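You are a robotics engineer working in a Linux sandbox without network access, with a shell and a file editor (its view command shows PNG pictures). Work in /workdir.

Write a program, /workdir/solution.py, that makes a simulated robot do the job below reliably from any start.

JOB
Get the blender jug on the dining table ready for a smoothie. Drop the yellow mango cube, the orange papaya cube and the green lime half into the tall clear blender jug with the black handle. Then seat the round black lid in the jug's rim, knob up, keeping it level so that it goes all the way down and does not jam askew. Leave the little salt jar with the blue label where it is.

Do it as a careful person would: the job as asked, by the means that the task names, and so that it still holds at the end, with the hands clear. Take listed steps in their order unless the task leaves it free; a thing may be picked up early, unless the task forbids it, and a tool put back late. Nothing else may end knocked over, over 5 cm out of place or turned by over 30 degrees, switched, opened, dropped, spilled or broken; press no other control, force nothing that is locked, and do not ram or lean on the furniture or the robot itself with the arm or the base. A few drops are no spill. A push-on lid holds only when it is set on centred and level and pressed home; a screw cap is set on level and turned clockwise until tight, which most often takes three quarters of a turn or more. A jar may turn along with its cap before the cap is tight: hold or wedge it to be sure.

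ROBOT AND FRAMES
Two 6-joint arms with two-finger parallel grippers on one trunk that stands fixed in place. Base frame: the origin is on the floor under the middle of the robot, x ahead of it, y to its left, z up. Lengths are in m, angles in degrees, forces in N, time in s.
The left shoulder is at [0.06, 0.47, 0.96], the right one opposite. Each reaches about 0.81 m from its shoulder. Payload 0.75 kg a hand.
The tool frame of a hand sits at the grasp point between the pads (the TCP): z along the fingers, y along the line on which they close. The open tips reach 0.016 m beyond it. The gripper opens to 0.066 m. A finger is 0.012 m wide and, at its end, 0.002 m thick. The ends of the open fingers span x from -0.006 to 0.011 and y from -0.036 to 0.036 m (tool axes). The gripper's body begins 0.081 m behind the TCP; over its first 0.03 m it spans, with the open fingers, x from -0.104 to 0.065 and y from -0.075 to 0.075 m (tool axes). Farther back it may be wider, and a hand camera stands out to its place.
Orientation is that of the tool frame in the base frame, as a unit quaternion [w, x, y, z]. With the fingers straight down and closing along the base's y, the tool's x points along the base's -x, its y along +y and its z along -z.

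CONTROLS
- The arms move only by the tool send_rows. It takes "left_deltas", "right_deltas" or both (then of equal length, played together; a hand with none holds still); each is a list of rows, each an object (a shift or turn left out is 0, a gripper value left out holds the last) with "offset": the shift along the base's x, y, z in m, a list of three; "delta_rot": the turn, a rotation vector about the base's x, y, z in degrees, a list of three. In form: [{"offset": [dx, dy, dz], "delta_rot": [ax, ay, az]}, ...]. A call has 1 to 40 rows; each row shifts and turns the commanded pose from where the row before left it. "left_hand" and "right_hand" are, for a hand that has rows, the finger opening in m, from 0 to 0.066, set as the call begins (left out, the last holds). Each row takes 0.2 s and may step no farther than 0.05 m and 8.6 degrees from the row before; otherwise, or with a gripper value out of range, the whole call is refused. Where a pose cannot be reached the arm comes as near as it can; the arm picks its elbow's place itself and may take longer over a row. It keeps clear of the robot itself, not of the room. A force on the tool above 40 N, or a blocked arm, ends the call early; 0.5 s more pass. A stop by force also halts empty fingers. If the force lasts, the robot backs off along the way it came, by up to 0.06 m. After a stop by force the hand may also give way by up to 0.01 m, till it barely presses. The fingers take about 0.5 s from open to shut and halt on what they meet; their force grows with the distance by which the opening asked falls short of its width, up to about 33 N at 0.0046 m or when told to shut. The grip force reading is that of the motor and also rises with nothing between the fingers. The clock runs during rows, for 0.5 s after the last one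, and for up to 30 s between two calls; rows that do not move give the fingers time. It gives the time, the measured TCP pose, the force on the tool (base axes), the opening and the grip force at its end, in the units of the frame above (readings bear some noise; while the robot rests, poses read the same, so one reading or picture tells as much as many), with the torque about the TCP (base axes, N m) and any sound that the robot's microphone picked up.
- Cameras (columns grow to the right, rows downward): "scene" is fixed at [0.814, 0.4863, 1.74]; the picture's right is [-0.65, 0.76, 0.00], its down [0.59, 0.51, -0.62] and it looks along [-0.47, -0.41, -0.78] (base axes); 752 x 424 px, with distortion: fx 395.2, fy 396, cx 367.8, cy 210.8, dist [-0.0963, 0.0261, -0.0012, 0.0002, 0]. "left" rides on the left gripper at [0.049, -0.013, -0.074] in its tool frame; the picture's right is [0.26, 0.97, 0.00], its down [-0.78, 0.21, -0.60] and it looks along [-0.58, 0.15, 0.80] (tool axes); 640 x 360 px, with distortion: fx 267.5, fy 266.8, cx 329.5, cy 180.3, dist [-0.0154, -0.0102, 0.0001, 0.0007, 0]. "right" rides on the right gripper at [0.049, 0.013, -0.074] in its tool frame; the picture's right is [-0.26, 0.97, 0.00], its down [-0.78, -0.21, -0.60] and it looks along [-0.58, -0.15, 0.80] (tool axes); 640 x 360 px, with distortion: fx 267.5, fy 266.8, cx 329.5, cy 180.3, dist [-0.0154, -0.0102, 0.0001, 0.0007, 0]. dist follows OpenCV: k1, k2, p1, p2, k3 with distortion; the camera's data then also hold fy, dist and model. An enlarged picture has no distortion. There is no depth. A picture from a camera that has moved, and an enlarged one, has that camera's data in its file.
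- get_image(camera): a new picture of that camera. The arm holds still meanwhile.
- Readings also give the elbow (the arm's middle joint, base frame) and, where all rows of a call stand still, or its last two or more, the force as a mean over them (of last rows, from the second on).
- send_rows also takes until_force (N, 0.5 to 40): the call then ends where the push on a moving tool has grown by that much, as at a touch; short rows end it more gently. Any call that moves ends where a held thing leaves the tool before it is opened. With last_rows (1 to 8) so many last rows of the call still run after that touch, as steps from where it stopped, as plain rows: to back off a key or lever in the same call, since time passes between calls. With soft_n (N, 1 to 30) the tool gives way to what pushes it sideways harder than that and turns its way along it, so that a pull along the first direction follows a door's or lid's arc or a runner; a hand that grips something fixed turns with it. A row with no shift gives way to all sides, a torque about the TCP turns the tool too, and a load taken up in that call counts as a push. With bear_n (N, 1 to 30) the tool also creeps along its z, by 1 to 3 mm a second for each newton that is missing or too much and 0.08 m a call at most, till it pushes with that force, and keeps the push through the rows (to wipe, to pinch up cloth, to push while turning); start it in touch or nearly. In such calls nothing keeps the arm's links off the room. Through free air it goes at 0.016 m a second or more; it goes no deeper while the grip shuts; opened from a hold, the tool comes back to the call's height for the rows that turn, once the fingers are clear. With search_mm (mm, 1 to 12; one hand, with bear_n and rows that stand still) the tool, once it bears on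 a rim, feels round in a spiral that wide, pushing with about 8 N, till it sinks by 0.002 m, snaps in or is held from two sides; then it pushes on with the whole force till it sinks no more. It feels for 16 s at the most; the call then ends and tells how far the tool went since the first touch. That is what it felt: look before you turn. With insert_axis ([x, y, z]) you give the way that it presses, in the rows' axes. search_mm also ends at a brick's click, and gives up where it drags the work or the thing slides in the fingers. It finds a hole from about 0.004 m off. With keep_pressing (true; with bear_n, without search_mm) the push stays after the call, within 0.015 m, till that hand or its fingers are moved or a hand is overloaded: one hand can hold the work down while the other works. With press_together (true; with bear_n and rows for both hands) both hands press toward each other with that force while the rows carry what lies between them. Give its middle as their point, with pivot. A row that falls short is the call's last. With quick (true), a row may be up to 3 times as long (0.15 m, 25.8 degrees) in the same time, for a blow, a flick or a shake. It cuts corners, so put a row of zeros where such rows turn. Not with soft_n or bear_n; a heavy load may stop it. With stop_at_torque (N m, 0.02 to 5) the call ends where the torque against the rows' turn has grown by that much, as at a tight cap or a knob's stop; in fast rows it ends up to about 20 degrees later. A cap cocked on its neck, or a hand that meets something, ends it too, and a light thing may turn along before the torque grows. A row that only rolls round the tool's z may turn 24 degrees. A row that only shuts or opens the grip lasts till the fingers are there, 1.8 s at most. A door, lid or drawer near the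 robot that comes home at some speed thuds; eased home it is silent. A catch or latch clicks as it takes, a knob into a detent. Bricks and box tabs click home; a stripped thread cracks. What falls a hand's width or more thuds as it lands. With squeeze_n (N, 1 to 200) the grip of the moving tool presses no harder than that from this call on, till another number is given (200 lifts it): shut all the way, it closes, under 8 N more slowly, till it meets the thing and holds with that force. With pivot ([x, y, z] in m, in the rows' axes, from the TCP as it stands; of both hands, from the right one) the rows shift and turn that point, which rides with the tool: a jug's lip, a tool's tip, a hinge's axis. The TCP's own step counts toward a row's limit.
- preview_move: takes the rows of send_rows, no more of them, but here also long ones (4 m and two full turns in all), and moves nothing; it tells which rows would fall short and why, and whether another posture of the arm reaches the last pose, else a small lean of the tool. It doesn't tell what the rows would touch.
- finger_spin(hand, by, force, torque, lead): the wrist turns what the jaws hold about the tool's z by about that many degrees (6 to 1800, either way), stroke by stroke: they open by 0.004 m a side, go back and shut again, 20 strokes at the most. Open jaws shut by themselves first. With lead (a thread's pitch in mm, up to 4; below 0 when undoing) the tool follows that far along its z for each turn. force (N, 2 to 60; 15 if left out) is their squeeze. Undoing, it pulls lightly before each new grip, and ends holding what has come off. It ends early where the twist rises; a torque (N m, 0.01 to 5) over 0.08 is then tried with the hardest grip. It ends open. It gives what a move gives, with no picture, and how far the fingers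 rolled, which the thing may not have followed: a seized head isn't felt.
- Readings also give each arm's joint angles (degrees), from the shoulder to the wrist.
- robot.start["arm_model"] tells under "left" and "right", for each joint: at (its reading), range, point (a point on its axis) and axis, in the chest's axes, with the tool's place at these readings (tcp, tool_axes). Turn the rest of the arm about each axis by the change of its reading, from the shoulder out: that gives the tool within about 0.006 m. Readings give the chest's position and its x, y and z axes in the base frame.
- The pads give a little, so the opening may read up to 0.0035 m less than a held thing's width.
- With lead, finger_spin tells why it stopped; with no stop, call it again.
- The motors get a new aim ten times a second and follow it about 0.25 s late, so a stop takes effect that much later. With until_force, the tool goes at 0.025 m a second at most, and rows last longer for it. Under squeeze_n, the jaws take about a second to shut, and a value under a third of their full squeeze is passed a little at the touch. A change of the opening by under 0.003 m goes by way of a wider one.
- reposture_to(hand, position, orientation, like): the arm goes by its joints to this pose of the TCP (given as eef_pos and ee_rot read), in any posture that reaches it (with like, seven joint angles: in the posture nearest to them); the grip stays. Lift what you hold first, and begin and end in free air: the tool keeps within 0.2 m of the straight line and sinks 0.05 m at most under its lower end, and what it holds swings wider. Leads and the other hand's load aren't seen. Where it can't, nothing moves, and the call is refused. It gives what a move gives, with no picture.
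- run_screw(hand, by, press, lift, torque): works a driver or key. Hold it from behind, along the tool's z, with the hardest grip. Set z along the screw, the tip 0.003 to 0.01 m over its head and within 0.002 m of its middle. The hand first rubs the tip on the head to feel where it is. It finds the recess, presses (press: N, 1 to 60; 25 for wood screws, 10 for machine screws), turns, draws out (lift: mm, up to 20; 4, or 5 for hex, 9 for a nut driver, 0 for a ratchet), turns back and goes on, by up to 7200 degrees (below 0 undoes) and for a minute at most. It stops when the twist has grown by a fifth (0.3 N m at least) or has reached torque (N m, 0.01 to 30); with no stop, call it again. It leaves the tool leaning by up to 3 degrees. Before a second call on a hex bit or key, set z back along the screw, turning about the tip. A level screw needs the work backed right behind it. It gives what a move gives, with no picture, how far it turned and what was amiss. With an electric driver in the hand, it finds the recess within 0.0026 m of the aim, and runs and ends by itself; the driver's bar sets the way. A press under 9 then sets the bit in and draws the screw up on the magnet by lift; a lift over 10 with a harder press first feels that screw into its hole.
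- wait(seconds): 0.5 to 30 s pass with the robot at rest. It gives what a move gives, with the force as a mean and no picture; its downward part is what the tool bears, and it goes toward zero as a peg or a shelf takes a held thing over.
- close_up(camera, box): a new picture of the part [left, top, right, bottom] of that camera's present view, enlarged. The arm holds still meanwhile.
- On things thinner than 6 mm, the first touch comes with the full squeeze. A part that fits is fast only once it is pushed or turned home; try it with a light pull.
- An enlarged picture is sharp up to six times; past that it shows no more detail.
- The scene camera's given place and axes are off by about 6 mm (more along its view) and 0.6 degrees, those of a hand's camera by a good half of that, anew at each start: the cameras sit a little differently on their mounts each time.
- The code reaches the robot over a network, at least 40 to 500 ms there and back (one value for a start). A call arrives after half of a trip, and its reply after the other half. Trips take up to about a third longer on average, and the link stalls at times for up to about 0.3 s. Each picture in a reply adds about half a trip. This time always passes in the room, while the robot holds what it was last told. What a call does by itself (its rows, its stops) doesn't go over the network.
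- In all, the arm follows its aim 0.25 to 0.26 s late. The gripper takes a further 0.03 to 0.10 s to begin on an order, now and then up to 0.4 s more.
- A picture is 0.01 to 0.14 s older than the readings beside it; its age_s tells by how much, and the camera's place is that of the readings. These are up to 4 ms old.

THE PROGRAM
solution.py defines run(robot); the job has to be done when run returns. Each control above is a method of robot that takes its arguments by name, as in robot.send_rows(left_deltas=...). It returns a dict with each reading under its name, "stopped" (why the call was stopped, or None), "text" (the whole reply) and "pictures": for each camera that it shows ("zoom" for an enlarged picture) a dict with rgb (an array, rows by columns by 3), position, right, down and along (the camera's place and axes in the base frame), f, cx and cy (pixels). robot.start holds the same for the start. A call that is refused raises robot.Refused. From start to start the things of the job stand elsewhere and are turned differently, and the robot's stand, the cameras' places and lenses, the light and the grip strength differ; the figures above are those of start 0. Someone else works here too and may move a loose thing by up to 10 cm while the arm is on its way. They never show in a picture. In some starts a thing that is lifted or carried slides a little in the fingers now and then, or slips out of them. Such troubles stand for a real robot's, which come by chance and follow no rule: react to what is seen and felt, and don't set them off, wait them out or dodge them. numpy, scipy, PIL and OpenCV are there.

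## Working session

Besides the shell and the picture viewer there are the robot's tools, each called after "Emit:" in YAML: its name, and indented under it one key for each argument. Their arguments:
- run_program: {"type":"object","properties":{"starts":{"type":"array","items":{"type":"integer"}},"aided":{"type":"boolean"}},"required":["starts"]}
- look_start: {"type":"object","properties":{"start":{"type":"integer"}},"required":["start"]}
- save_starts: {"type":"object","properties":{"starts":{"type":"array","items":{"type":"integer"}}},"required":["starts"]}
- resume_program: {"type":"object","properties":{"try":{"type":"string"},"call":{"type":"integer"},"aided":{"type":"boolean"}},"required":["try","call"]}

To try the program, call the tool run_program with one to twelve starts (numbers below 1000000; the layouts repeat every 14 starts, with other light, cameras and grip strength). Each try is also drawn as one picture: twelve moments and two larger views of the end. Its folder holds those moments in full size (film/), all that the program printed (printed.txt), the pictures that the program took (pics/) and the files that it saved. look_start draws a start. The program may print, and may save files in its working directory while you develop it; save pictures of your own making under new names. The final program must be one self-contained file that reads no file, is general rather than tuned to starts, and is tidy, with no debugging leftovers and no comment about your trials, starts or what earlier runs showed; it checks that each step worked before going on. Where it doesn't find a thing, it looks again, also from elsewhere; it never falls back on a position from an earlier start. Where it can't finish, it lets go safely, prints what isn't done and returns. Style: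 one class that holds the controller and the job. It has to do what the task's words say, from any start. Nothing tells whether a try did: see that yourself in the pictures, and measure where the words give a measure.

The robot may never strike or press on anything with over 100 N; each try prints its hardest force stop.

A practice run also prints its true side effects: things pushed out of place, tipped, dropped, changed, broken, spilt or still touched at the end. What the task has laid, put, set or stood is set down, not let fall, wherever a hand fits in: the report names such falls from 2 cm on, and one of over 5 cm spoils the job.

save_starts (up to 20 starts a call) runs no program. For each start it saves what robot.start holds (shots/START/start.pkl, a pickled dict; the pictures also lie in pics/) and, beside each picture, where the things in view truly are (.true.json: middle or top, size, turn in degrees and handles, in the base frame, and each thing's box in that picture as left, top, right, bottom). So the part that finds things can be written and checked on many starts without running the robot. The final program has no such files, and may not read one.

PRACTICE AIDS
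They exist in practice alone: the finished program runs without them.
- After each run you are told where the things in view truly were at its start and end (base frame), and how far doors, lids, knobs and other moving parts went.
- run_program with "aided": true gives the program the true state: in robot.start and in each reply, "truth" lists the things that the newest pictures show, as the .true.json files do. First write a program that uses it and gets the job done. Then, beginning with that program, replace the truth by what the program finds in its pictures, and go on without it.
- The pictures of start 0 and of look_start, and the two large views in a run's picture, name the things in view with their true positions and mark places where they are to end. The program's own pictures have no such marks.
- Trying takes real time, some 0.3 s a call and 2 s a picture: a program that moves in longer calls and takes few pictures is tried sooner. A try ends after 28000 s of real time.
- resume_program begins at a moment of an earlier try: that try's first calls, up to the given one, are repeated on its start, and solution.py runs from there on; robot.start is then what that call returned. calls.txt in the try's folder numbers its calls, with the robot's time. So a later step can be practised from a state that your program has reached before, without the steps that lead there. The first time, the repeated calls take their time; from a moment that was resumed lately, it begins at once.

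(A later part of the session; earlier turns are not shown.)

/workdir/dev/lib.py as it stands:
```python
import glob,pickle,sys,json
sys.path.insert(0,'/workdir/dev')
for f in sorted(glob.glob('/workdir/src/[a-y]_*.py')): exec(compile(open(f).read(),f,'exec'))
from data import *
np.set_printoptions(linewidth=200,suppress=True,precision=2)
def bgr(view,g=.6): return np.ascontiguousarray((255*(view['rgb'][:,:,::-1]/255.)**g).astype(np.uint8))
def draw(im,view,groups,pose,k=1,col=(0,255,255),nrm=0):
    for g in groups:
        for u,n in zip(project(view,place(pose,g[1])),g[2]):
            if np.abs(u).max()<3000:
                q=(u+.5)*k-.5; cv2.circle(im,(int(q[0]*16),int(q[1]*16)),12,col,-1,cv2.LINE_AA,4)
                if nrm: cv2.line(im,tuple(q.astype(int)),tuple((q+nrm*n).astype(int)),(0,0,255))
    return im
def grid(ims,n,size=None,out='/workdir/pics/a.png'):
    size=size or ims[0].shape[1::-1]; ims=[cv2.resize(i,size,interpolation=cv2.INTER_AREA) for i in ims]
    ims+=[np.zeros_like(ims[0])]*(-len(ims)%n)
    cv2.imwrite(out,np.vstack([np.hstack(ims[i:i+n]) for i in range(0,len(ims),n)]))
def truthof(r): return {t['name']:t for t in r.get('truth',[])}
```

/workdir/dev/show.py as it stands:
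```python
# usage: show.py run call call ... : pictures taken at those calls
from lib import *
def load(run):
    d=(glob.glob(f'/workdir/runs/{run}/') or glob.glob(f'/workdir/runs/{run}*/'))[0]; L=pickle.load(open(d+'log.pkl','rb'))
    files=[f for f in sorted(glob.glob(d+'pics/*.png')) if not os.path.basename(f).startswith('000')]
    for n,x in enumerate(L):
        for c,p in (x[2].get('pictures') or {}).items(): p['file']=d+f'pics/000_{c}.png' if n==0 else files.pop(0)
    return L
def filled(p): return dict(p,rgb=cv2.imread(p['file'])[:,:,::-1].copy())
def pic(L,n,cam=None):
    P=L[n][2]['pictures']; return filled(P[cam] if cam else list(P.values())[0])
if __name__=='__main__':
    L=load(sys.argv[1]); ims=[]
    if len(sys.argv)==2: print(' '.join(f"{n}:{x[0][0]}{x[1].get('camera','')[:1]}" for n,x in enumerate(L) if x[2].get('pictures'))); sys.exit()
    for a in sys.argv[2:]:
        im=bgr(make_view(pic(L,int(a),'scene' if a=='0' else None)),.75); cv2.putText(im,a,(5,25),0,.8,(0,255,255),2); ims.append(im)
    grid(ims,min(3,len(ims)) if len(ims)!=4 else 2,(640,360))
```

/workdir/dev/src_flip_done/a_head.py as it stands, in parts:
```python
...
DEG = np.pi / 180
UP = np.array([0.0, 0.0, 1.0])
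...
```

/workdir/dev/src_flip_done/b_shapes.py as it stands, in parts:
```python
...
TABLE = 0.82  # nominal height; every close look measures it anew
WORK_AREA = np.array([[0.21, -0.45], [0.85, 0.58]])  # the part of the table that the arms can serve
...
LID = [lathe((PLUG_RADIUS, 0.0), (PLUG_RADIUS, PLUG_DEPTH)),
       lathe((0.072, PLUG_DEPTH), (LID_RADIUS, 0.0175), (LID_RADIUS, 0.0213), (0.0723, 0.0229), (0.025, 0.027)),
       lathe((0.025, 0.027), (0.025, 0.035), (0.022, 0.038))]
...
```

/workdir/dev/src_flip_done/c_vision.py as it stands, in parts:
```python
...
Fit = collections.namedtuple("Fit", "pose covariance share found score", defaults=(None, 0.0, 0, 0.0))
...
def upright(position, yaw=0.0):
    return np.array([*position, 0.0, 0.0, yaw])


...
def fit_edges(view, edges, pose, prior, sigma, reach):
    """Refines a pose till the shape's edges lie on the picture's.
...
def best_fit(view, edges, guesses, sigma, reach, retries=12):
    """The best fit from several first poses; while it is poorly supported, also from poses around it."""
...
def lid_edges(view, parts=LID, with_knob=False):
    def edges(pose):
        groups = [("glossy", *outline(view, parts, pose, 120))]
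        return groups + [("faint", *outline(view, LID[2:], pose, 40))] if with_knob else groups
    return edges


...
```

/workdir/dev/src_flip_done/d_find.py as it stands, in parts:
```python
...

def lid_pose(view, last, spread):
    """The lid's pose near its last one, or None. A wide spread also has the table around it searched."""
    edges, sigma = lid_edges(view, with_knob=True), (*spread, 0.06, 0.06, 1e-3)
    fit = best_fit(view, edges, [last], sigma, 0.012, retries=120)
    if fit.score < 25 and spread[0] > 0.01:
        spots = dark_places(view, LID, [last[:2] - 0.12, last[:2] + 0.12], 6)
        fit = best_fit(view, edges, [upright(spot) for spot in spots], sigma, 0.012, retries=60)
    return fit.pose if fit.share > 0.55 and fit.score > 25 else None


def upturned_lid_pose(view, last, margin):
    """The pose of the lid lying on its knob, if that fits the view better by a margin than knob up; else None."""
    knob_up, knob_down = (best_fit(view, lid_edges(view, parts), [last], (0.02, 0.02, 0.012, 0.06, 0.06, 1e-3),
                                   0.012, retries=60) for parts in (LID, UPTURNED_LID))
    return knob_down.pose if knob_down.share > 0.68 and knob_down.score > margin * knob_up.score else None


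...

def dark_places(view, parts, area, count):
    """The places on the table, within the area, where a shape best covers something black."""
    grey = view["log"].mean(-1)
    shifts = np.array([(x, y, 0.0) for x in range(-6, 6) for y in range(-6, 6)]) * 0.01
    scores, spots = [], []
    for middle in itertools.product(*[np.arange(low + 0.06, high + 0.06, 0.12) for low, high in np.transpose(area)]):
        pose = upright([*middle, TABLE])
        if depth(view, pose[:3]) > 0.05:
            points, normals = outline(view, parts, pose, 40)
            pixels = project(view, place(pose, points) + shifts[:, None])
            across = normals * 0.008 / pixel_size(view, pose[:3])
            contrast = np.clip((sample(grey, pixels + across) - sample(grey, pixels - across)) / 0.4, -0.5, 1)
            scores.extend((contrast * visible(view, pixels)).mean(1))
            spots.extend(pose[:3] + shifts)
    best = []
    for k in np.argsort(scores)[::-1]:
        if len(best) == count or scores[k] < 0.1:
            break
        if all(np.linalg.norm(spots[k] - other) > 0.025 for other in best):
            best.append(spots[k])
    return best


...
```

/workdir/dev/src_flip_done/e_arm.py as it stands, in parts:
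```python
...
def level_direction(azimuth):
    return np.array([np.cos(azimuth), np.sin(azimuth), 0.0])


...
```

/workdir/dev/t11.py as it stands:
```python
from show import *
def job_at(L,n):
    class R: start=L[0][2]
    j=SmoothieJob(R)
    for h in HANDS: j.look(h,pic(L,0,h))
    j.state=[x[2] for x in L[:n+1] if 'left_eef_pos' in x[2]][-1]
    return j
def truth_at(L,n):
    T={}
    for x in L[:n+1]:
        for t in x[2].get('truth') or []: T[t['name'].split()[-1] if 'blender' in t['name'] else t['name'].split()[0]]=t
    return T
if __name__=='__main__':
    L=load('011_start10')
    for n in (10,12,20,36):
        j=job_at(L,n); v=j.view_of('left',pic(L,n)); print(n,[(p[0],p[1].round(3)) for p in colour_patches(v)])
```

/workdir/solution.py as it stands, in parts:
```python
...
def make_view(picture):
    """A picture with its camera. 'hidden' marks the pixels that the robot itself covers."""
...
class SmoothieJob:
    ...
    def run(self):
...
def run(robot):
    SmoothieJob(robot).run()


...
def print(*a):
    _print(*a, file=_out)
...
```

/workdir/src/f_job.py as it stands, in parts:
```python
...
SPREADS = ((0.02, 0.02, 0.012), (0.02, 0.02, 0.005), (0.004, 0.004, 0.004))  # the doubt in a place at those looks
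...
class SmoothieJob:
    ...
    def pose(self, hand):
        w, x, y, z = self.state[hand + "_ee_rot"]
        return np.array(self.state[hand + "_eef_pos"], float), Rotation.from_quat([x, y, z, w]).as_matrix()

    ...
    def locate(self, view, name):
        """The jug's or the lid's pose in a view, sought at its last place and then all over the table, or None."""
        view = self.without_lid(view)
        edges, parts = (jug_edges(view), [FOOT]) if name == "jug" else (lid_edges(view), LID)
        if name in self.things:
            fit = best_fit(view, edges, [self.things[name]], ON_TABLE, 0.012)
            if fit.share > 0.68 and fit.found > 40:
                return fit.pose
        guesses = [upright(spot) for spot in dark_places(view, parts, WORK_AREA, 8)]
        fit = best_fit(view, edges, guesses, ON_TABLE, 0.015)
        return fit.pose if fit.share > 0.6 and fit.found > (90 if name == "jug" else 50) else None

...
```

```bash
cd /workdir && nproc && free -g | head -2 && ls dev && ls runs | wc -l && ls runs | sed 's/_.*//' | uniq -c | tr '\n' ' ' && grep -l "NOT SEEN\|take lid FAILED" runs/0[23]*/trace.txt | tr '\n' ' '
```

```text
2
               total        used        free      shared  buff/cache   available
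Mem:               3           0           3           0           0           3
base.py
build.sh
calib_finger.py
calib_finger2.py
calib_shape.py
cam.py
data.py
e30.py
e31.py
e32.py
e33.py
e34.py
e35.py
ed.py
explore1.py
explore2.py
explore3.py
explore4.py
faults.py
final_036.py
fric.py
lib.py
lidcases.pkl
replay.py
show.py
src_before_flip
src_before_reach_fix
src_flip_done
t1.py
t10.py
t11.py
t12.py
t13.py
t14.py
t15.py
t16.py
t17.py
t18.py
t19.py
t2.py
t20.py
t21.py
t22.py
t23.py
t24.py
t25.py
t26.py
t27.py
t28.py
t29.py
t3.py
t30.py
t31.py
t32.py
t33.py
t34.py
t35.py
t36.py
t37.py
t38.py
t39.py
t4.py
t40.py
t41.py
t42.py
t5.py
t6.py
t7.py
t8.py
t9.py
t_lid13.py
tail.py
183
      1 002       1 003       1 004      12 008       1 009       2 010       6 011       1 012       1 013       1 014       1 015       9 016      12 017      12 018      12 020       4 021       3 022       1 023       2 024       4 025      12 026       3 027       8 028       6 029       4 030       6 031       8 032       7 033       6 034      12 035      12 036       1 037       1 038      10 039 runs/020_start115/trace.txt runs/020_start116/trace.txt runs/020_start123/trace.txt runs/021_start27/trace.txt runs/022_start27/trace.txt runs/022_start6/trace.txt runs/024_start13/trace.txt runs/024_start27/trace.txt runs/026_start126/trace.txt runs/028_start1/trace.txt runs/028_start10/trace.txt runs/028_start2/trace.txt runs/028_start3/trace.txt runs/028_start4/trace.txt runs/028_start8/trace.txt runs/028_start9/trace.txt runs/029_start116/trace.txt runs/029_start126/trace.txt runs/029_start127/trace.txt runs/029_start128/trace.txt runs/029_start131/trace.txt runs/030_start1/trace.txt runs/030_start2/trace.txt runs/030_start4/trace.txt runs/031_start1/trace.txt runs/031_start10/trace.txt runs/031_start5/trace.txt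 runs/031_start8/trace.txt runs/031_start9/trace.txt runs/032_start1/trace.txt runs/032_start11/trace.txt runs/032_start3/trace.txt runs/032_start4/trace.txt runs/032_start5/trace.txt runs/032_start8/trace.txt runs/033_start10/trace.txt runs/033_start11/trace.txt runs/033_start13/trace.txt runs/033_start4/trace.txt runs/033_start8/trace.txt runs/033_start9/trace.txt runs/034_start12/trace.txt runs/034_start2/trace.txt runs/034_start9/trace.txt runs/035_start141/trace.txt runs/035_start142/trace.txt runs/039_start167/trace.txt runs/039_start181/trace.txt 
```

View /workdir/pics/a.png

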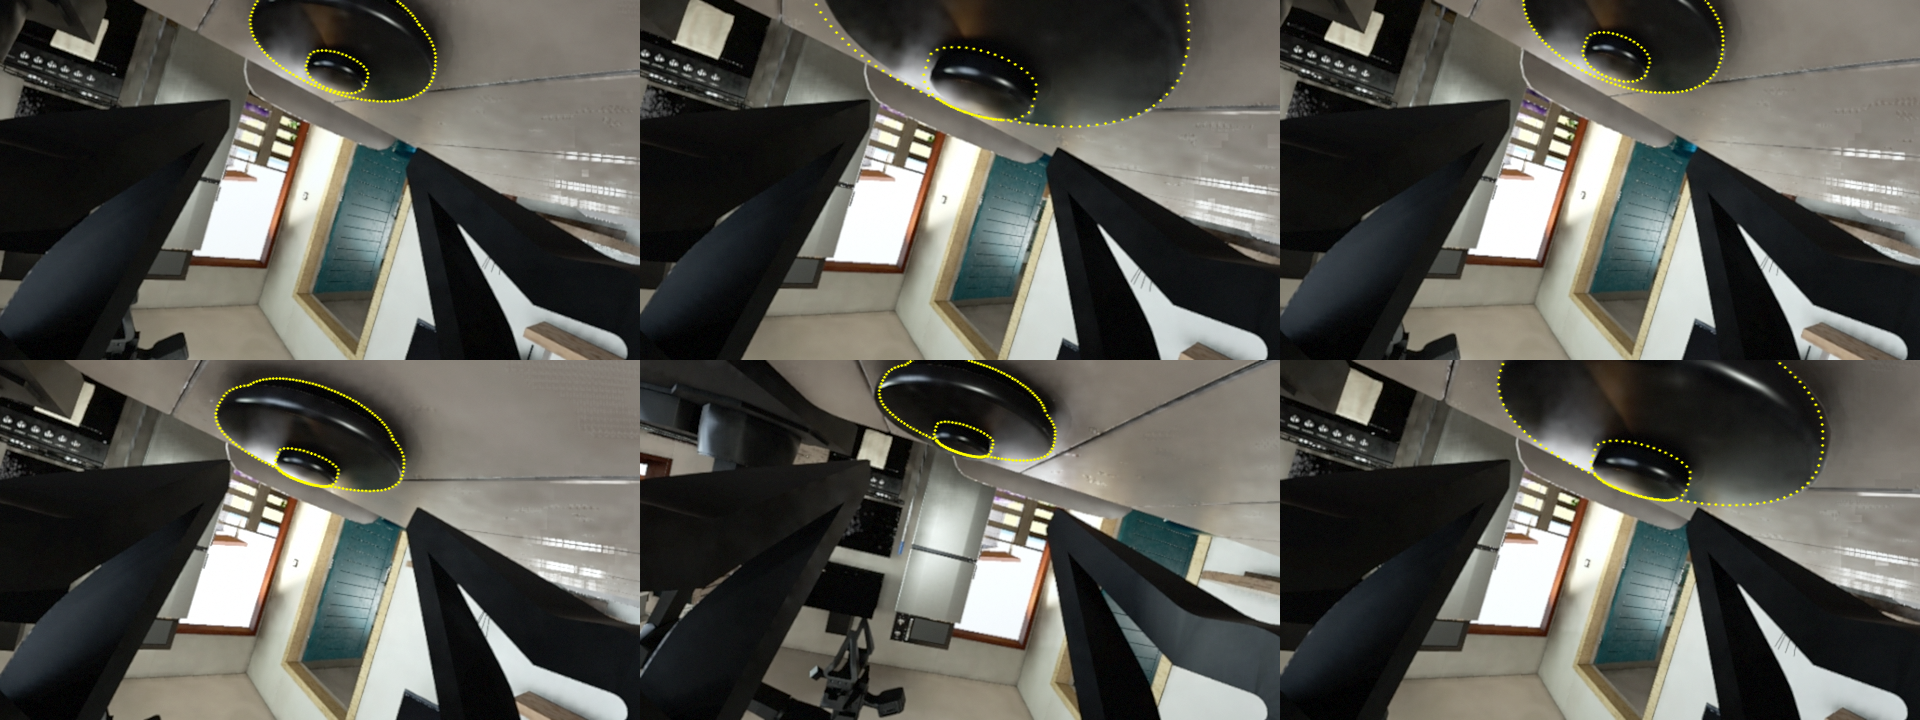

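```bash
cd /workdir/dev && cat replay.py; grep -l lidcases *.py; for f in $(grep -l lidcases *.py); do echo "== $f"; cat $f; done; ls -la lidcases.pkl
```

```text
from t11 import *
class Stop(Exception): pass
class Replay:
    class Refused(Exception): pass
    def __init__(s,run,until):
        s.L=load(run); s.n=0; s.until=until; s.start=s.fill(s.L[0][2])
    def fill(s,r):
        return dict(r,pictures={c:filled(p) for c,p in r['pictures'].items()}) if r.get('pictures') else r
    def __getattr__(s,name):
        def call(**kw):
            s.n+=1
            if s.n>s.until or s.n>=len(s.L): raise Stop()
            if s.L[s.n][0]!=name: print('DIVERGED',s.n,name,s.L[s.n][0]); raise Stop()
            return s.fill(s.L[s.n][2])
        return call
def replay(run,until,hook=None):
    r=Replay(run,until); j=SmoothieJob(r)
    if hook: hook(j)
    try: j.run()
    except Stop: pass
    return j
t34.py
t35.py
t36.py
== t34.py
# collects every close look at the lid from logged runs: view, last pose, spread, result, truth
import os; os.environ['OMP_NUM_THREADS']='1'; os.environ['OPENBLAS_NUM_THREADS']='1'
from t11 import *
import re
def cases(run):
    L=load(run); out=[]; j=job_at(L,0); prev=None
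    for line in open(f'/workdir/runs/{run}/trace.txt'):
        m=re.search(r'\[ *(\d+) .*look_closely (\w) lid (.*)',line)
        if not m: continue
        n=int(m.group(1)); h={'l':'left','r':'right'}[m.group(2)]
        T=truth_at(L,n); t=T.get('lid')
        q=re.search(r'tilt (\d+) in tool \(([-\d. ]+)\) vs true \(([-\d. ]+)\) lean/yaw \(([-\d. ]+)\) share ([\d.]+)',m.group(3))
        foot=None if t is None else np.array(t['centre'])-.0195*UP
        res=None if q is None else np.r_[np.array(q.group(3).split(),float)/1e3+(0 if foot is None else foot),np.array(q.group(4).split(),float)*DEG]
        st=[x[2] for x in L[:n+1] if 'left_eef_pos' in x[2]][-1]
        out.append(dict(run=run,n=n,hand=h,pic=list(L[n][2]['pictures'].values())[0],state={k:st[k] for k in st if k.startswith(('left','right'))},mount={h:tuple(f) for h,f in j.mount.items()},res=res,foot=foot,flip=t is not None and t['tilt']>90,
                        share=q and float(q.group(5)),dist=q and float(q.group(2).split()[2])))
    return out
def view_for(c):
    class R: start=c['state']
    j=SmoothieJob(R); j.mount={h:Fit(*f) for h,f in c['mount'].items()}; return j,j.view_of(c['hand'],filled(c['pic']))
if __name__=='__main__':
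    import multiprocessing as mp
    cv2.setNumThreads(1)
    runs=[d.split('/')[-2] for d in sorted(glob.glob('/workdir/runs/02[0-9]*/')) if os.path.isdir(d+'pics') and os.path.exists(d+'trace.txt') and '022_start27' not in d]
    with mp.Pool() as p: C=sum(p.map(cases,runs,1),[])
    pickle.dump(C,open('/workdir/dev/lidcases.pkl','wb')); print(len(C),sum(c['flip'] for c in C))
== t35.py
from t34 import *
C=pickle.load(open('lidcases.pkl','rb')); ims=[]
for run,n in (('029_start127',73),('029_start127',76),('029_start127',79),('029_start127',87),('029_start126',9),('029_start126',11)):
    c=next(c for c in C if c['run']==run and c['n']==n); j,v=view_for(c)
    im=bgr(v,.6); draw(im,v,lid_edges(v,True)(c['res']),c['res']); cv2.putText(im,f'{run[4:]} {n}',(5,345),0,.7,(0,255,255),2); ims.append(im)
grid(ims,3)
== t36.py
from t34 import *
import multiprocessing as mp, time
cv2.setNumThreads(1)
C=pickle.load(open('lidcases.pkl','rb'))
UPT=[p*(1,1,-1)+0.038*UP for p in LID]
def stage(c): return None if c['dist'] is None else 0 if c['dist']>85 else 1 if c['dist']>18 else 2
J={1:[],2:[]}
for a,b in zip(C,C[1:]):
    if a['run']==b['run'] and not b['flip'] and stage(b) in (1,2) and stage(a) is not None and b['n']-a['n']<8 and not (a['run']=='029_start127' and 75<b['n']<100):
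        J[stage(b)].append(np.abs(b['res'][:5]-a['res'][:5])*[1e3,1e3,1e3,1/DEG,1/DEG])
for k,v in J.items(): print('stage',k,len(v),'jump pct 50/90/98/100\n',np.percentile(v,[50,90,98,100],axis=0))
def work(i):
    c=C[i]; j,v=view_for(c); sig=(0.02,0.02,0.012,0.06,0.06,1e-3); g=upright(c['res'][:3]*(1,1,0)+TABLE*UP+(0.005,-0.005,0)) if c['foot'] is None or c['foot'][2]<.9 else c['res']
    a=best_fit(v,lambda p:[("glossy",*outline(v,LID,p,120))],[g],sig,0.012,retries=40)
    b=best_fit(v,lambda p:[("glossy",*outline(v,UPT,p,120))],[g],sig,0.012,retries=40)
    k=best_fit(v,lid_edges(v,True),[g],sig,0.012,retries=40)
    return i,a.share,a.score,b.share,b.score,k.share,k.score,b.pose[2]-TABLE,np.hypot(*b.pose[3:5])/DEG
if __name__=='__main__':
    idx=[i for i,c in enumerate(C) if stage(c)==0]
    with mp.Pool() as p: R=np.array(p.map(work,idx))
    np.save('/tmp/t36.npy',R); fl=np.array([C[int(i)]['flip'] for i in R[:,0]])
    for name,m in (('upright',~fl),('upturned',fl)):
        r=R[m]; print(name,len(r)); P=[0,3,10,50,90,97,100]
        print(' share up',np.percentile(r[:,1],P),'\n share down',np.percentile(r[:,3],P),'\n share knob',np.percentile(r[:,5],P),'\n score ratio down/up',np.percentile(r[:,4]/(r[:,2]+1e-3),P))
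-rw-r--r-- 1 agent agent 1226341 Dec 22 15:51 lidcases.pkl
```

```bash
cd /workdir/dev && cat > lidset.py <<'EOF'
import os; os.environ['OMP_NUM_THREADS']='1'; os.environ['OPENBLAS_NUM_THREADS']='1'
from show import *
import multiprocessing as mp, time
class Stop(Exception): pass
class Replay:
    class Refused(Exception): pass
    def __init__(s,run):
        s.L=load(run); s.n=0; s.start=s.fill(s.L[0][2])
    def fill(s,r):
        return dict(r,pictures={c:filled(p) for c,p in r['pictures'].items()}) if r.get('pictures') else r
    def __getattr__(s,name):
        def call(**kw):
            s.n+=1
            if s.n>=len(s.L): raise Stop()
            if s.L[s.n][0]!=name: print('DIVERGED',s.n,name,s.L[s.n][0]); raise Stop()
            return s.fill(s.L[s.n][2])
        return call
def work(run):
    cv2.setNumThreads(1); t=time.time()
    G={}; exec(open(f'/workdir/runs/{run}/solution.py').read().split('# ======================= development')[0],G)
    r=Replay(run); out=[]; f=G['lid_pose']
    def lp(view,last,spread):
        res=f(view,last,spread)
        out.append(dict(run=run,n=r.n,pic=list(r.L[r.n][2]['pictures'].values())[0],origin=view['origin'].copy(),hidden=np.packbits(view['hidden']),last=last.copy(),spread=spread,res=res))
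        return res
    G['lid_pose']=lp; G['print']=lambda *a:None
    def stop(self,hand): raise Stop()
    G['SmoothieJob'].post_watcher=stop
    try: G['SmoothieJob'](r).run()
    except Stop: pass
    print(run,len(out),int(time.time()-t),flush=True); return out
def view_for(c):
    v=make_view(filled(c['pic'])); v['origin']=c['origin']; v['hidden']=np.unpackbits(c['hidden']).reshape(v['hidden'].shape); return v
if __name__=='__main__':
    runs=[d.split('/')[-2] for p in ('039','036','035') for d in sorted(glob.glob(f'/workdir/runs/{p}*/')) if os.path.exists(d+'log.pkl')]
    with mp.Pool(2) as p: C=sum(p.map(work,runs,1),[])
    pickle.dump(C,open('lidset.pkl','wb')); print(len(C))
EOF
time python3 lidset.py
```

```text
039_start166 4 22
039_start162 3 27
039_start167 5 35
039_start170 4 51
039_start171 3 36
039_start173 4 22
039_start184 3 17
039_start181 8 59
039_start187 3 36
039_start201 3 26
035_start136 3 30
035_start138 4 29
035_start137 3 41
035_start140 3 25
035_start139 7 58
035_start142 9 36
035_start141 8 68
035_start143 3 33
035_start144 3 37
035_start145 4 20
035_start147 3 26
035_start146 4 40
94
real	6m34.864s
user	12m3.305s
sys	0m5.144s
```

```bash
cd /workdir/dev && cat > t_ls.py <<'EOF'
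from lidset import *
C=pickle.load(open('lidset.pkl','rb'))
def score_at(v,pose):
    if pose is None: return Fit(None)
    return fit_edges(v,lid_edges(v,with_knob=True),pose,pose,(1e-3,1e-3,1e-3,.01,.01,1e-3),.002)
def work(i):
    cv2.setNumThreads(1)
    c=C[i]; v=view_for(c); e=lid_edges(v,with_knob=True)
    others=[d['res'] for d in C if d['run']==c['run'] and d['res'] is not None]
    ref=max((best_fit(v,e,[g],(.02,.02,.01,.06,.06,1e-3),.008,retries=6) for g in others),key=lambda f:f.score)
    return tuple(ref),tuple(score_at(v,c['res']))
if __name__=='__main__':
    with mp.Pool(2) as p: R=p.map(work,range(len(C)))
    pickle.dump(R,open('lidref.pkl','wb'))
    for i,(c,(ref,got)) in enumerate(zip(C,R)):
        ref,got=Fit(*ref),Fit(*got); d=np.nan if got.pose is None else 1e3*np.linalg.norm(got.pose[:3]-ref.pose[:3])
        if not d<3 or ref.share<.7: print(i,c['run'],c['n'],c['spread'],'ref %.2f/%.0f got %.2f/%.0f off %.1f'%(ref.share,ref.score,got.share,got.score,d),'ref-last',(ref.pose-c['last'])[:3]*1e3,(ref.pose-c['last'])[3:5]/DEG)
    for s in SPREADS:
        D=np.array([np.abs(Fit(*r[0]).pose-c['last'])[:5]*[1e3,1e3,1e3,1/DEG,1/DEG] for c,r in zip(C,R) if c['spread']==s]); print(s,len(D),'\n',np.percentile(D,[50,90,100],axis=0))
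EOF
time python3 t_ls.py
```

```text
0 039_start162 70 (0.02, 0.02, 0.012) ref 0.59/27 got 0.58/26 off 0.1 ref-last [ 1.86 -4.72 -8.49] [0.7  1.29]
2 039_start162 75 (0.004, 0.004, 0.004) ref 0.63/32 got 0.65/34 off 0.5 ref-last [-0.26 -0.06  0.29] [-1.18  1.73]
6 039_start166 81 (0.004, 0.004, 0.004) ref 0.61/32 got 0.59/29 off 0.1 ref-last [ 0.67  0.19 -0.6 ] [-1.13  0.85]
7 039_start167 96 (0.02, 0.02, 0.012) ref 0.79/58 got 0.00/0 off nan ref-last [  4.94   2.7  -21.57] [ 4.91 -3.28]
8 039_start167 102 (0.02, 0.02, 0.012) ref 0.76/62 got 0.64/53 off 8.7 ref-last [  1.88   2.46 -21.62] [ 5.06 -3.52]
11 039_start167 111 (0.004, 0.004, 0.004) ref 0.77/69 got 0.78/63 off 3.1 ref-last [ 1.83 -3.21  2.33] [1.4  0.39]
15 039_start170 107 (0.004, 0.004, 0.004) ref 0.66/31 got 0.60/25 off 0.9 ref-last [-0.97 -0.38 -0.77] [0.21 0.1 ]
17 039_start171 84 (0.02, 0.02, 0.005) ref 0.66/34 got 0.65/32 off 0.0 ref-last [ 0.99 -0.38  3.86] [0.09 0.39]
18 039_start171 86 (0.004, 0.004, 0.004) ref 0.54/25 got 0.61/30 off 3.5 ref-last [ 2.03 -1.38 -1.52] [-3.27  4.38]
19 039_start173 84 (0.02, 0.02, 0.012) ref 0.75/43 got 0.75/48 off 4.9 ref-last [ 8.89  3.39 10.57] [-3.1   1.42]
23 039_start181 108 (0.02, 0.02, 0.012) ref 0.62/45 got 0.61/42 off 1.9 ref-last [ 10.3   -7.15 -12.9 ] [7.84 4.  ]
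24 039_start181 112 (0.02, 0.02, 0.005) ref 0.58/50 got 0.55/44 off 3.2 ref-last [  13.94 -111.7    18.22] [-2.9  -6.93]
26 039_start181 122 (0.02, 0.02, 0.012) ref 0.84/113 got 0.58/40 off 28.8 ref-last [ 15.71  -1.3  -22.56] [ 4.34 -2.46]
27 039_start181 125 (0.02, 0.02, 0.012) ref 0.73/62 got 0.70/52 off 4.8 ref-last [-22.36 -27.21 -20.38] [3.81 0.11]
30 039_start181 140 (0.004, 0.004, 0.004) ref 0.62/34 got 0.54/20 off 3.1 ref-last [ 1.8  -2.6   2.34] [1.4  0.19]
42 035_start136 77 (0.004, 0.004, 0.004) ref 0.63/29 got 0.63/29 off 0.0 ref-last [ 1.34 -0.2   0.58] [0.71 1.13]
44 035_start137 68 (0.02, 0.02, 0.005) ref 0.68/36 got 0.66/32 off 0.1 ref-last [ 0.95 -3.04 -0.62] [-0.15 -1.4 ]
51 035_start139 100 (0.02, 0.02, 0.005) ref 0.57/39 got 0.55/36 off 0.3 ref-last [23.58 -9.67 -0.84] [7.51 1.97]
52 035_start139 106 (0.02, 0.02, 0.005) ref 0.70/51 got 0.56/31 off 4.6 ref-last [-16.39  15.64   7.89] [-6.43 -2.91]
53 035_start139 108 (0.02, 0.02, 0.005) ref 0.70/43 got 0.58/36 off 6.3 ref-last [-0.4  -0.1   1.68] [-7.35 -3.14]
56 035_start139 120 (0.004, 0.004, 0.004) ref 0.67/52 got 0.64/47 off 0.2 ref-last [-0.12  0.39  1.84] [-0.43  0.72]
62 035_start141 93 (0.004, 0.004, 0.004) ref 0.59/26 got 0.00/0 off nan ref-last [14.15 11.72 -2.91] [-0.83  5.05]
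63 035_start141 97 (0.02, 0.02, 0.012) ref 0.66/52 got 0.69/58 off 5.7 ref-last [ 3.68 -3.22  1.72] [-0.11  6.24]
64 035_start141 102 (0.02, 0.02, 0.005) ref 0.65/38 got 0.63/34 off 3.7 ref-last [14.72 13.98 -2.86] [ 1.5  -0.03]
65 035_start141 104 (0.02, 0.02, 0.005) ref 0.66/38 got 0.64/35 off 0.1 ref-last [-1.03  0.26 -0.19] [ 0.43 -0.08]
66 035_start141 106 (0.004, 0.004, 0.004) ref 0.81/80 got 0.75/64 off 4.6 ref-last [-5.2  -5.57  3.  ] [-0.76 -2.04]
67 035_start141 108 (0.004, 0.004, 0.004) ref 0.78/69 got 0.73/58 off 3.0 ref-last [-4.5  -2.7  -0.77] [-0.91  2.83]
71 035_start142 79 (0.004, 0.004, 0.004) ref 0.63/31 got 0.00/0 off nan ref-last [-0.89 -0.23 -1.36] [-1.71  4.08]
79 035_start143 104 (0.004, 0.004, 0.004) ref 0.66/43 got 0.66/42 off 0.9 ref-last [2.12 1.06 1.26] [-0.97  2.38]
82 035_start144 89 (0.004, 0.004, 0.004) ref 0.70/42 got 0.68/39 off 0.1 ref-last [-0.16 -0.07 -1.07] [-1.45 -0.07]
93 035_start147 100 (0.004, 0.004, 0.004) ref 0.60/32 got 0.61/33 off 0.0 ref-last [1.27 0.88 1.16] [-0.46  0.49]
(0.02, 0.02, 0.012) 33 
 [[ 8.44  4.72  8.38  3.05  1.29]
 [16.36 19.09 21.61  4.79  3.34]
 [22.36 27.21 24.66  7.84  6.24]]
(0.02, 0.02, 0.005) 35 
 [[  1.59   0.9    1.49   0.26   0.39]
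 [ 14.4    8.13   3.75   3.41   2.63]
 [ 23.58 111.7   18.22   7.51   6.93]]
(0.004, 0.004, 0.004) 26 
 [[ 0.99  0.56  1.14  0.92  0.78]
 [ 3.31  3.35  2.34  1.59  4.05]
 [14.15 11.72  3.    3.27  5.05]]
real	0m36.827s
user	1m9.697s
sys	0m0.493s
```

```bash
cd /workdir/dev && cat > t_ls2.py <<'EOF'
from t_ls import *
REF=[Fit(*r[0]) for r in pickle.load(open('lidref.pkl','rb'))]
def dark_at(view,area,count,z):
    return [s+(z-TABLE)*UP for s in dark_places(dict(view,origin=view['origin']-(z-TABLE)*UP),LID,area,count)]
def v0(view,last,spread):
    edges, sigma = lid_edges(view, with_knob=True), (*spread, 0.06, 0.06, 1e-3)
    fit = best_fit(view, edges, [last], sigma, 0.012, retries=120)
    if fit.score < 25 and spread[0] > 0.01:
        spots = dark_places(view, LID, [last[:2] - 0.12, last[:2] + 0.12], 6)
        fit = best_fit(view, edges, [upright(spot) for spot in spots], sigma, 0.012, retries=60)
    return fit
def v1(view,last,spread):
    edges, sigma = lid_edges(view, with_knob=True), (*spread, 0.06, 0.06, 1e-3)
    fit=Fit(None)
    for rise in (0,-1.6*spread[2],1.6*spread[2]):
        fit=max(fit,best_fit(view, edges, [last+upright(rise*UP)], sigma, 0.012, retries=60),key=lambda f:f.score)
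        if fit.share>.78: break
    if fit.score < 25 and spread[0] > 0.01:
        spots = dark_places(view, LID, [last[:2] - 0.12, last[:2] + 0.12], 6)
        fit = best_fit(view, edges, [upright(spot) for spot in spots], sigma, 0.012, retries=60)
    return fit
def v2(view,last,spread):
    edges, sigma = lid_edges(view, with_knob=True), (*spread, 0.06, 0.06, 1e-3)
    fit = best_fit(view, edges, [last], sigma, 0.012, retries=120)
    if fit.share<.78 and spread[0]>.01:
        g=[np.r_[s,last[3:]] for r in (-1.6,0,1.6) for s in dark_at(view,[last[:2]-.06,last[:2]+.06],3,last[2]+r*spread[2])]
        fit=max(fit,best_fit(view, edges, g, sigma, 0.012, retries=60),key=lambda f:f.score)
    return fit
def v3(view,last,spread):
    edges, sigma = lid_edges(view, with_knob=True), (*spread, 0.06, 0.06, 1e-3)
    fit = best_fit(view, edges, [last], sigma, 0.012, retries=120)
    if fit.share<.78:
        fit=max(fit,best_fit(view, edges, [fit.pose], np.multiply(sigma,1), 0.02, retries=80),key=lambda f:f.score)
    return fit
V=[v0,v1,v2,v3]
def work(i):
    cv2.setNumThreads(1); c=C[i]; v=view_for(c); out=[]
    for f in V:
        t=time.time(); r=f(v,c['last'],c['spread']); out.append((r.pose,r.share,r.score,time.time()-t))
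    return out
if __name__=='__main__':
    with mp.Pool(2) as p: R=p.map(work,range(len(C)),1)
    pickle.dump(R,open('/tmp/ls2.pkl','wb'))
    for i,(c,ref,rs) in enumerate(zip(C,REF,R)):
        ds=[np.nan if r[0] is None else 1e3*np.linalg.norm(r[0][:3]-ref.pose[:3]) for r in rs]
        if not max(ds)<4 or min(r[2] for r in rs)<25: print(i,c['run'][4:],c['n'],SPREADS.index(c['spread']),'ref %.2f/%3.0f |'%(ref.share,ref.score),' | '.join('%.2f/%3.0f %5.1f'%(r[1],r[2],d) for r,d in zip(rs,ds)))
    print('time',np.mean([[r[3] for r in rs] for rs in R],0),np.max([[r[3] for r in rs] for rs in R],0))
EOF
time timeout 570 python3 t_ls2.py
```

```text
real	9m30.015s
user	0m0.444s
sys	0m0.061s
```

```bash
cd /workdir/dev && pkill -f t_ls2.py; sleep 1; time python3 t_ls2.py > /tmp/ls2.txt 2>&1; cat /tmp/ls2.txt
```

```text
Still running in the background as job /tmp/bash_jobs.1000/947ad8dd1e42 (pid 6420).
```

```bash
cat /tmp/ls2.txt
```

```text
0 start162 70 0 ref 0.59/ 27 | 0.60/ 28   0.0 | 0.61/ 29   0.3 | 0.57/ 34  82.2 | 0.61/ 29   0.0
7 start167 96 0 ref 0.79/ 58 | 0.50/ 30 145.7 | 0.75/ 53   4.4 | 0.83/ 68   0.4 | 0.81/ 61   0.3
8 start167 102 0 ref 0.76/ 62 | 0.66/ 55   8.8 | 0.78/ 66   0.4 | 0.66/ 55   8.8 | 0.78/ 67   0.3
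12 start170 99 0 ref 0.76/ 76 | 0.77/ 78   0.2 | 0.58/ 37  55.4 | 0.77/ 78   0.2 | 0.77/ 78   0.2
19 start173 84 0 ref 0.75/ 43 | 0.76/ 49   4.8 | 0.76/ 51   4.7 | 0.76/ 49   4.8 | 0.76/ 49   4.8
24 start181 112 1 ref 0.58/ 50 | 0.56/ 46   3.3 | 0.55/ 26 105.8 | 0.67/ 30 152.6 | 0.63/ 28 121.7
25 start181 119 0 ref 0.71/ 39 | 0.71/ 40   0.2 | 0.73/ 43   2.3 | 0.71/ 40   0.2 | 0.75/ 44   5.9
26 start181 122 0 ref 0.84/113 | 0.58/ 41  28.8 | 0.80/ 96   0.1 | 0.80/ 99   0.1 | 0.81/100   0.1
27 start181 125 0 ref 0.73/ 62 | 0.70/ 53   4.8 | 0.70/ 53   4.8 | 0.72/ 60   1.6 | 0.74/ 66   0.3
52 start139 106 1 ref 0.70/ 51 | 0.61/ 40   4.4 | 0.58/ 35   3.9 | 0.61/ 40   4.4 | 0.61/ 41   4.6
53 start139 108 1 ref 0.70/ 43 | 0.57/ 34   6.3 | 0.58/ 37  24.5 | 0.57/ 36  25.3 | 0.59/ 38   6.8
62 start141 93 2 ref 0.59/ 26 | 0.62/ 24  19.1 | 0.62/ 24  19.1 | 0.62/ 24  19.1 | 0.62/ 24  19.1
63 start141 97 0 ref 0.66/ 52 | 0.68/ 54   5.7 | 0.69/ 56   2.2 | 0.68/ 54   5.7 | 0.69/ 57   5.8
66 start141 106 2 ref 0.81/ 80 | 0.79/ 73   4.7 | 0.79/ 73   4.7 | 0.79/ 73   4.7 | 0.79/ 73   4.7
71 start142 79 2 ref 0.63/ 31 | 0.61/ 24   2.4 | 0.61/ 28   1.0 | 0.61/ 24   2.4 | 0.62/ 25   3.0
time [2.57 3.36 3.3  3.93] [6.5  7.   7.7  8.49]
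```

```bash
cd /workdir/dev && cat > t_ls3.py <<'EOF'
from t_ls2 import *
def v4(view,last,spread):
    edges, sigma = lid_edges(view, with_knob=True), (*spread, 0.06, 0.06, 1e-3)
    fit = best_fit(view, edges, [last], sigma, 0.012, retries=120)
    first=fit
    if fit.share<.78:
        again=best_fit(view, edges, [fit.pose], sigma, 0.02, retries=80)
        if again.score>fit.score and again.share>.6: fit=again
    wide=None
    if first.score < 25:
        spots = dark_places(view, LID, [last[:2] - 0.12, last[:2] + 0.12], 6)
        wide = best_fit(view, edges, [upright(spot) for spot in spots], sigma, 0.012, retries=60)
    return (wide if first.score<25 else first),(wide if fit.score<25 else fit)
def work(i):
    cv2.setNumThreads(1); c=C[i]; v=view_for(c); rng=np.random.default_rng(i); a=rng.uniform(0,6.28)
    last=c['last']+upright(rng.uniform(.05,.1)*level_direction(a))
    return [(r.pose,r.share,r.score) for r in v4(v,last,c['spread'])]
if __name__=='__main__':
    idx=[i for i,c in enumerate(C) if c['spread'][0]>.01 and i!=24]
    with mp.Pool(2) as p: R=p.map(work,idx,1)
    tally=[collections.Counter(),collections.Counter()]
    for i,rs in zip(idx,R):
        ks=['none' if not(r[1]>.55 and r[2]>25) else 'right' if np.linalg.norm(r[0][:3]-REF[i].pose[:3])<.012 else 'false' for r in rs]
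        for t,k in zip(tally,ks): t[k]+=1
        if 'false' in ks or ks[0]!=ks[1]: print(i,SPREADS.index(C[i]['spread']),ks,['%.2f/%.0f'%r[1:] for r in rs],[round(1e3*np.linalg.norm(r[0][:3]-REF[i].pose[:3])) for r in rs if r[0] is not None])
    print(tally)
EOF
time python3 t_ls3.py
```

```text
3 0 ['false', 'false'] ['0.60/45', '0.60/45'] [65, 65]
4 0 ['false', 'false'] ['0.59/47', '0.59/47'] [36, 36]
5 1 ['false', 'false'] ['0.59/32', '0.60/33'] [117, 116]
9 1 ['false', 'false'] ['0.61/25', '0.61/25'] [40, 40]
10 1 ['false', 'false'] ['0.67/27', '0.62/31'] [53, 24]
19 0 ['false', 'false'] ['0.63/34', '0.63/34'] [62, 62]
25 0 ['none', 'right'] ['0.54/31', '0.69/36'] [117, 1]
26 0 ['none', 'right'] ['0.52/36', '0.80/96'] [27, 1]
27 0 ['false', 'right'] ['0.58/36', '0.71/59'] [32, 2]
28 1 ['false', 'false'] ['0.66/68', '0.66/68'] [204, 204]
32 1 ['false', 'false'] ['0.57/30', '0.57/30'] [61, 61]
34 0 ['right', 'false'] ['0.76/73', '0.65/46'] [0, 18]
37 0 ['false', 'false'] ['0.55/34', '0.66/57'] [50, 12]
38 1 ['false', 'false'] ['0.79/40', '0.79/40'] [86, 86]
50 0 ['false', 'false'] ['0.56/40', '0.56/40'] [108, 108]
52 1 ['false', 'false'] ['0.63/37', '0.67/42'] [119, 113]
53 1 ['false', 'false'] ['0.59/43', '0.59/43'] [119, 119]
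55 1 ['false', 'false'] ['0.63/54', '0.63/54'] [178, 178]
73 1 ['false', 'false'] ['0.62/34', '0.62/34'] [26, 26]
84 0 ['false', 'false'] ['0.55/28', '0.55/28'] [71, 71]
85 1 ['false', 'false'] ['0.61/30', '0.61/30'] [42, 42]
[Counter({'right': 39, 'false': 18, 'none': 10}), Counter({'right': 41, 'false': 18, 'none': 8})]
real	2m53.446s
user	5m28.876s
sys	0m0.336s
```

```bash
cd /workdir/dev && cat > t_ls4.py <<'EOF'
from t_ls2 import *
def cands(view,last,spread):
    edges, sigma = lid_edges(view, with_knob=True), (*spread, 0.06, 0.06, 1e-3)
    fit = best_fit(view, edges, [last], sigma, 0.012, retries=120); out={'near':fit}
    if fit.share<.78:
        out['again']=best_fit(view, edges, [fit.pose], sigma, 0.02, retries=80)
        area=[last[:2] - 0.12, last[:2] + 0.12]
        out['table']=best_fit(view, edges, [upright(s) for s in dark_places(view, LID, area, 6)], sigma, 0.012, retries=60)
        out['level']=w=best_fit(view, edges, [np.r_[s,last[3:]] for s in dark_at(view, area, 8,last[2])], sigma, 0.012, retries=60)
        out['level2']=w if w.pose is None or w.share>.78 else best_fit(view, edges, [w.pose], sigma, 0.02, retries=80)
    return {k:(f.pose,None,f.share,f.found,f.score) for k,f in out.items()}
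def work(job):
    i,k=job; cv2.setNumThreads(1); c=C[i]; v=view_for(c); rng=np.random.default_rng(i+1000*(k-1) if k else 0); a=rng.uniform(0,6.28)
    last=c['last']+upright(rng.uniform(.05,.1)*level_direction(a))*(k>0)
    return cands(v,last,c['spread'])
if __name__=='__main__':
    jobs=[(i,k) for k in (0,1,2) for i,c in enumerate(C) if c['spread'][0]>.01]
    with mp.Pool(2) as p: R=p.map(work,jobs,1)
    pickle.dump(list(zip(jobs,R)),open('lidcands.pkl','wb'))
EOF
time python3 t_ls4.py
```

```text
Still running in the background as job /tmp/bash_jobs.1000/295f35fda9b1 (pid 6610).
```

```bash
cd /workdir/dev && cat > t_ls5.py <<'EOF'
from t_ls2 import *
D=pickle.load(open('lidcands.pkl','rb'))
truth=[r.pose for r in REF]; truth[24]=np.array([.38135,-.1967,.805,0,0,0])
def old(c):
    f=c['near']
    return c.get('table',f) if f.score<25 else f
def rule(keys,margin,least,again=True):
    def r(c):
        f=c['near']
        if 'again' not in c: return f
        if again and c['again'].score>f.score: f=c['again']
        w=max((c[k] for k in keys),key=lambda x:x.score)
        if w.share>least and w.score>margin*f.score: return w
        return f
    return r
def merit(keys,power):
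    def r(c):
        return max((c[k] for k in keys if k in c),key=lambda f:f.score*f.share**power)
    return r
rules={'old':old}
for keys in (('table',),('level',),('level2','level'),('table','level','level2')):
    for margin,least in ((1,.6),(1.3,.6),(1,.65),(1,.68)):
        rules[f'{keys} {margin} {least}']=rule(keys,margin,least)
    for p in (2,4,6): rules[f'merit {keys} {p}']=merit(('near','again')+keys,p)
for name,r in rules.items():
    T=[collections.Counter(),collections.Counter()]
    for (i,k),c in D:
        f=r({n:Fit(*x) for n,x in c.items()})
        T[k>0]['none' if not(f.share>.55 and f.score>25) else 'right' if np.linalg.norm(f.pose[:3]-truth[i][:3])<.012 else 'false']+=1
    print(f'{name:50s}',*[f"  {t['right']:3d} right {t['none']:2d} none {t['false']:2d} false |" for t in T])
EOF
python3 t_ls5.py
```

```text
old                                                   65 right  1 none  2 false |    79 right 19 none 38 false |
('table',) 1 0.6                                      68 right  0 none  0 false |    92 right 17 none 27 false |
('table',) 1.3 0.6                                    68 right  0 none  0 false |    90 right 20 none 26 false |
('table',) 1 0.65                                     68 right  0 none  0 false |    88 right 32 none 16 false |
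('table',) 1 0.68                                     68 right  0 none  0 false |    85 right 37 none 14 false |
merit ('table',) 2                                    66 right  0 none  2 false |    95 right 13 none 28 false |
merit ('table',) 4                                    66 right  0 none  2 false |    95 right 14 none 27 false |
merit ('table',) 6                                    67 right  0 none  1 false |    95 right 14 none 27 false |
('level',) 1 0.6                                      66 right  0 none  2 false |   106 right 11 none 19 false |
('level',) 1.3 0.6                                    67 right  0 none  1 false |   104 right 11 none 21 false |
('level',) 1 0.65                                     67 right  0 none  1 false |   103 right 20 none 13 false |
('level',) 1 0.68                                     68 right  0 none  0 false |    98 right 26 none 12 false |
merit ('level',) 2                                    66 right  0 none  2 false |   107 right  9 none 20 false |
merit ('level',) 4                                    66 right  0 none  2 false |   107 right  9 none 20 false |
merit ('level',) 6                                    66 right  0 none  2 false |   107 right  9 none 20 false |
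('level2', 'level') 1 0.6                             64 right  0 none  4 false |   109 right  9 none 18 false |
('level2', 'level') 1.3 0.6                           66 right  0 none  2 false |   107 right  9 none 20 false |
('level2', 'level') 1 0.65                            66 right  0 none  2 false |   106 right 16 none 14 false |
('level2', 'level') 1 0.68                            66 right  0 none  2 false |   103 right 20 none 13 false |
merit ('level2', 'level') 2                           66 right  0 none  2 false |   110 right  2 none 24 false |
merit ('level2', 'level') 4                           66 right  0 none  2 false |   110 right  2 none 24 false |
merit ('level2', 'level') 6                           66 right  0 none  2 false |   110 right  2 none 24 false |
('table', 'level', 'level2') 1 0.6                    65 right  0 none  3 false |   108 right  9 none 19 false |
('table', 'level', 'level2') 1.3 0.6                  67 right  0 none  1 false |   107 right  9 none 20 false |
('table', 'level', 'level2') 1 0.65                   66 right  0 none  2 false |   105 right 15 none 16 false |
('table', 'level', 'level2') 1 0.68                   66 right  0 none  2 false |   103 right 19 none 14 false |
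merit ('table', 'level', 'level2') 2                  65 right  0 none  3 false |   113 right  1 none 22 false |
merit ('table', 'level', 'level2') 4                  65 right  0 none  3 false |   113 right  2 none 21 false |
merit ('table', 'level', 'level2') 6                  65 right  0 none  3 false |   113 right  2 none 21 false |
```

```bash
cd /workdir/dev && cp -r ../src src_before_lid_search && python3 - <<'EOF'
p='/workdir/src/d_find.py'; s=open(p).read()
old=s[s.index('def lid_pose('):s.index('def upturned_lid_pose(')]
new='''def lid_pose(view, last, spread):
    """The lid's pose near its last one, or None. With a wide spread, a poor fit has the surroundings searched too."""
    edges, sigma = lid_edges(view, with_knob=True), (*spread, 0.06, 0.06, 1e-3)
    fit = best_fit(view, edges, [last], sigma, 0.012, retries=120)
    if fit.share < 0.78 and spread[0] > 0.01:
        fit = max(fit, best_fit(view, edges, [fit.pose], sigma, 0.02, retries=80), key=lambda other: other.score)
        spots = dark_places(view, LID, [last[:2] - 0.12, last[:2] + 0.12], last[2])
        elsewhere = best_fit(view, edges, [np.r_[spot, last[3:]] for spot in spots], sigma, 0.012, retries=60)
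        if elsewhere.share > 0.68 and elsewhere.score > fit.score:
            fit = elsewhere
    return fit.pose if fit.share > 0.55 and fit.score > 25 else None


'''
s=s.replace(old,new)
for a,b in (('def dark_places(view, parts, area, count):\n    """The places on the table, within the area, where a shape best covers something black."""',
 'def dark_places(view, parts, area, height=TABLE, count=8):\n    """The places at a height, within the area, where a shape best covers something black."""'),
 ('pose = upright([*middle, TABLE])\n        if depth','pose = upright([*middle, height])\n        if depth')):
    assert s.count(a)==1; s=s.replace(a,b)
open(p,'w').write(s)
p='/workdir/src/f_job.py'; s=open(p).read()
a='dark_places(view, parts, WORK_AREA, 8)'; assert s.count(a)==1; open(p,'w').write(s.replace(a,'dark_places(view, parts, WORK_AREA)'))
EOF
cd /workdir && grep -n "dark_places" src/*.py && dev/build.sh && awk 'length>120' src/*.py; cd dev && python3 - <<'EOF'
from t_ls import *
for i in (7,8,24,26,27,0):
    c=C[i]; t=time.time(); r=lid_pose(view_for(c),c['last'],c['spread']); print(i,None if r is None else r[:3]*1e3,round(time.time()-t,1))
EOF
head -30 /workdir/runs/039_start181/calls.txt | cut -c1-170
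```

```text
src/d_find.py:95:        spots = dark_places(view, LID, [last[:2] - 0.12, last[:2] + 0.12], last[2])
src/d_find.py:135:def dark_places(view, parts, area, height=TABLE, count=8):
src/f_job.py:387:        guesses = [upright(spot) for spot in dark_places(view, parts, WORK_AREA)]
1591 solution.py
7 [ 384.13 -196.93  798.7 ] 5.9
8 [ 381.05 -197.1   798.56] 8.2
24 [ 376.76 -194.51  806.23] 10.3
26 [ 377.1  -200.53  797.5 ] 7.1
27 [ 358.76 -205.28  799.46] 7.5
0 [ 453.   -211.71  811.51] 6.9
1 0.8 s close_up
2 1.0 s get_image
3 1.2 s get_image
4 1.4 s get_image
5 4.8 s send_rows
6 4.9 s get_image
7 5.1 s get_image
8 7.8 s send_rows
9 7.8 s get_image
10 8.0 s get_image
11 10.0 s send_rows
12 11.0 s send_rows
13 11.9 s send_rows
14 12.9 s send_rows
15 13.0 s get_image
16 14.3 s send_rows
17 15.2 s send_rows
18 15.3 s get_image
19 17.8 s send_rows
20 17.9 s get_image
21 19.3 s send_rows
22 19.4 s get_image
23 22.3 s send_rows
24 24.3 s send_rows
25 30.3 s send_rows
26 31.3 s send_rows
27 31.4 s get_image
28 33.0 s send_rows
29 33.1 s get_image
30 34.4 s send_rows
```

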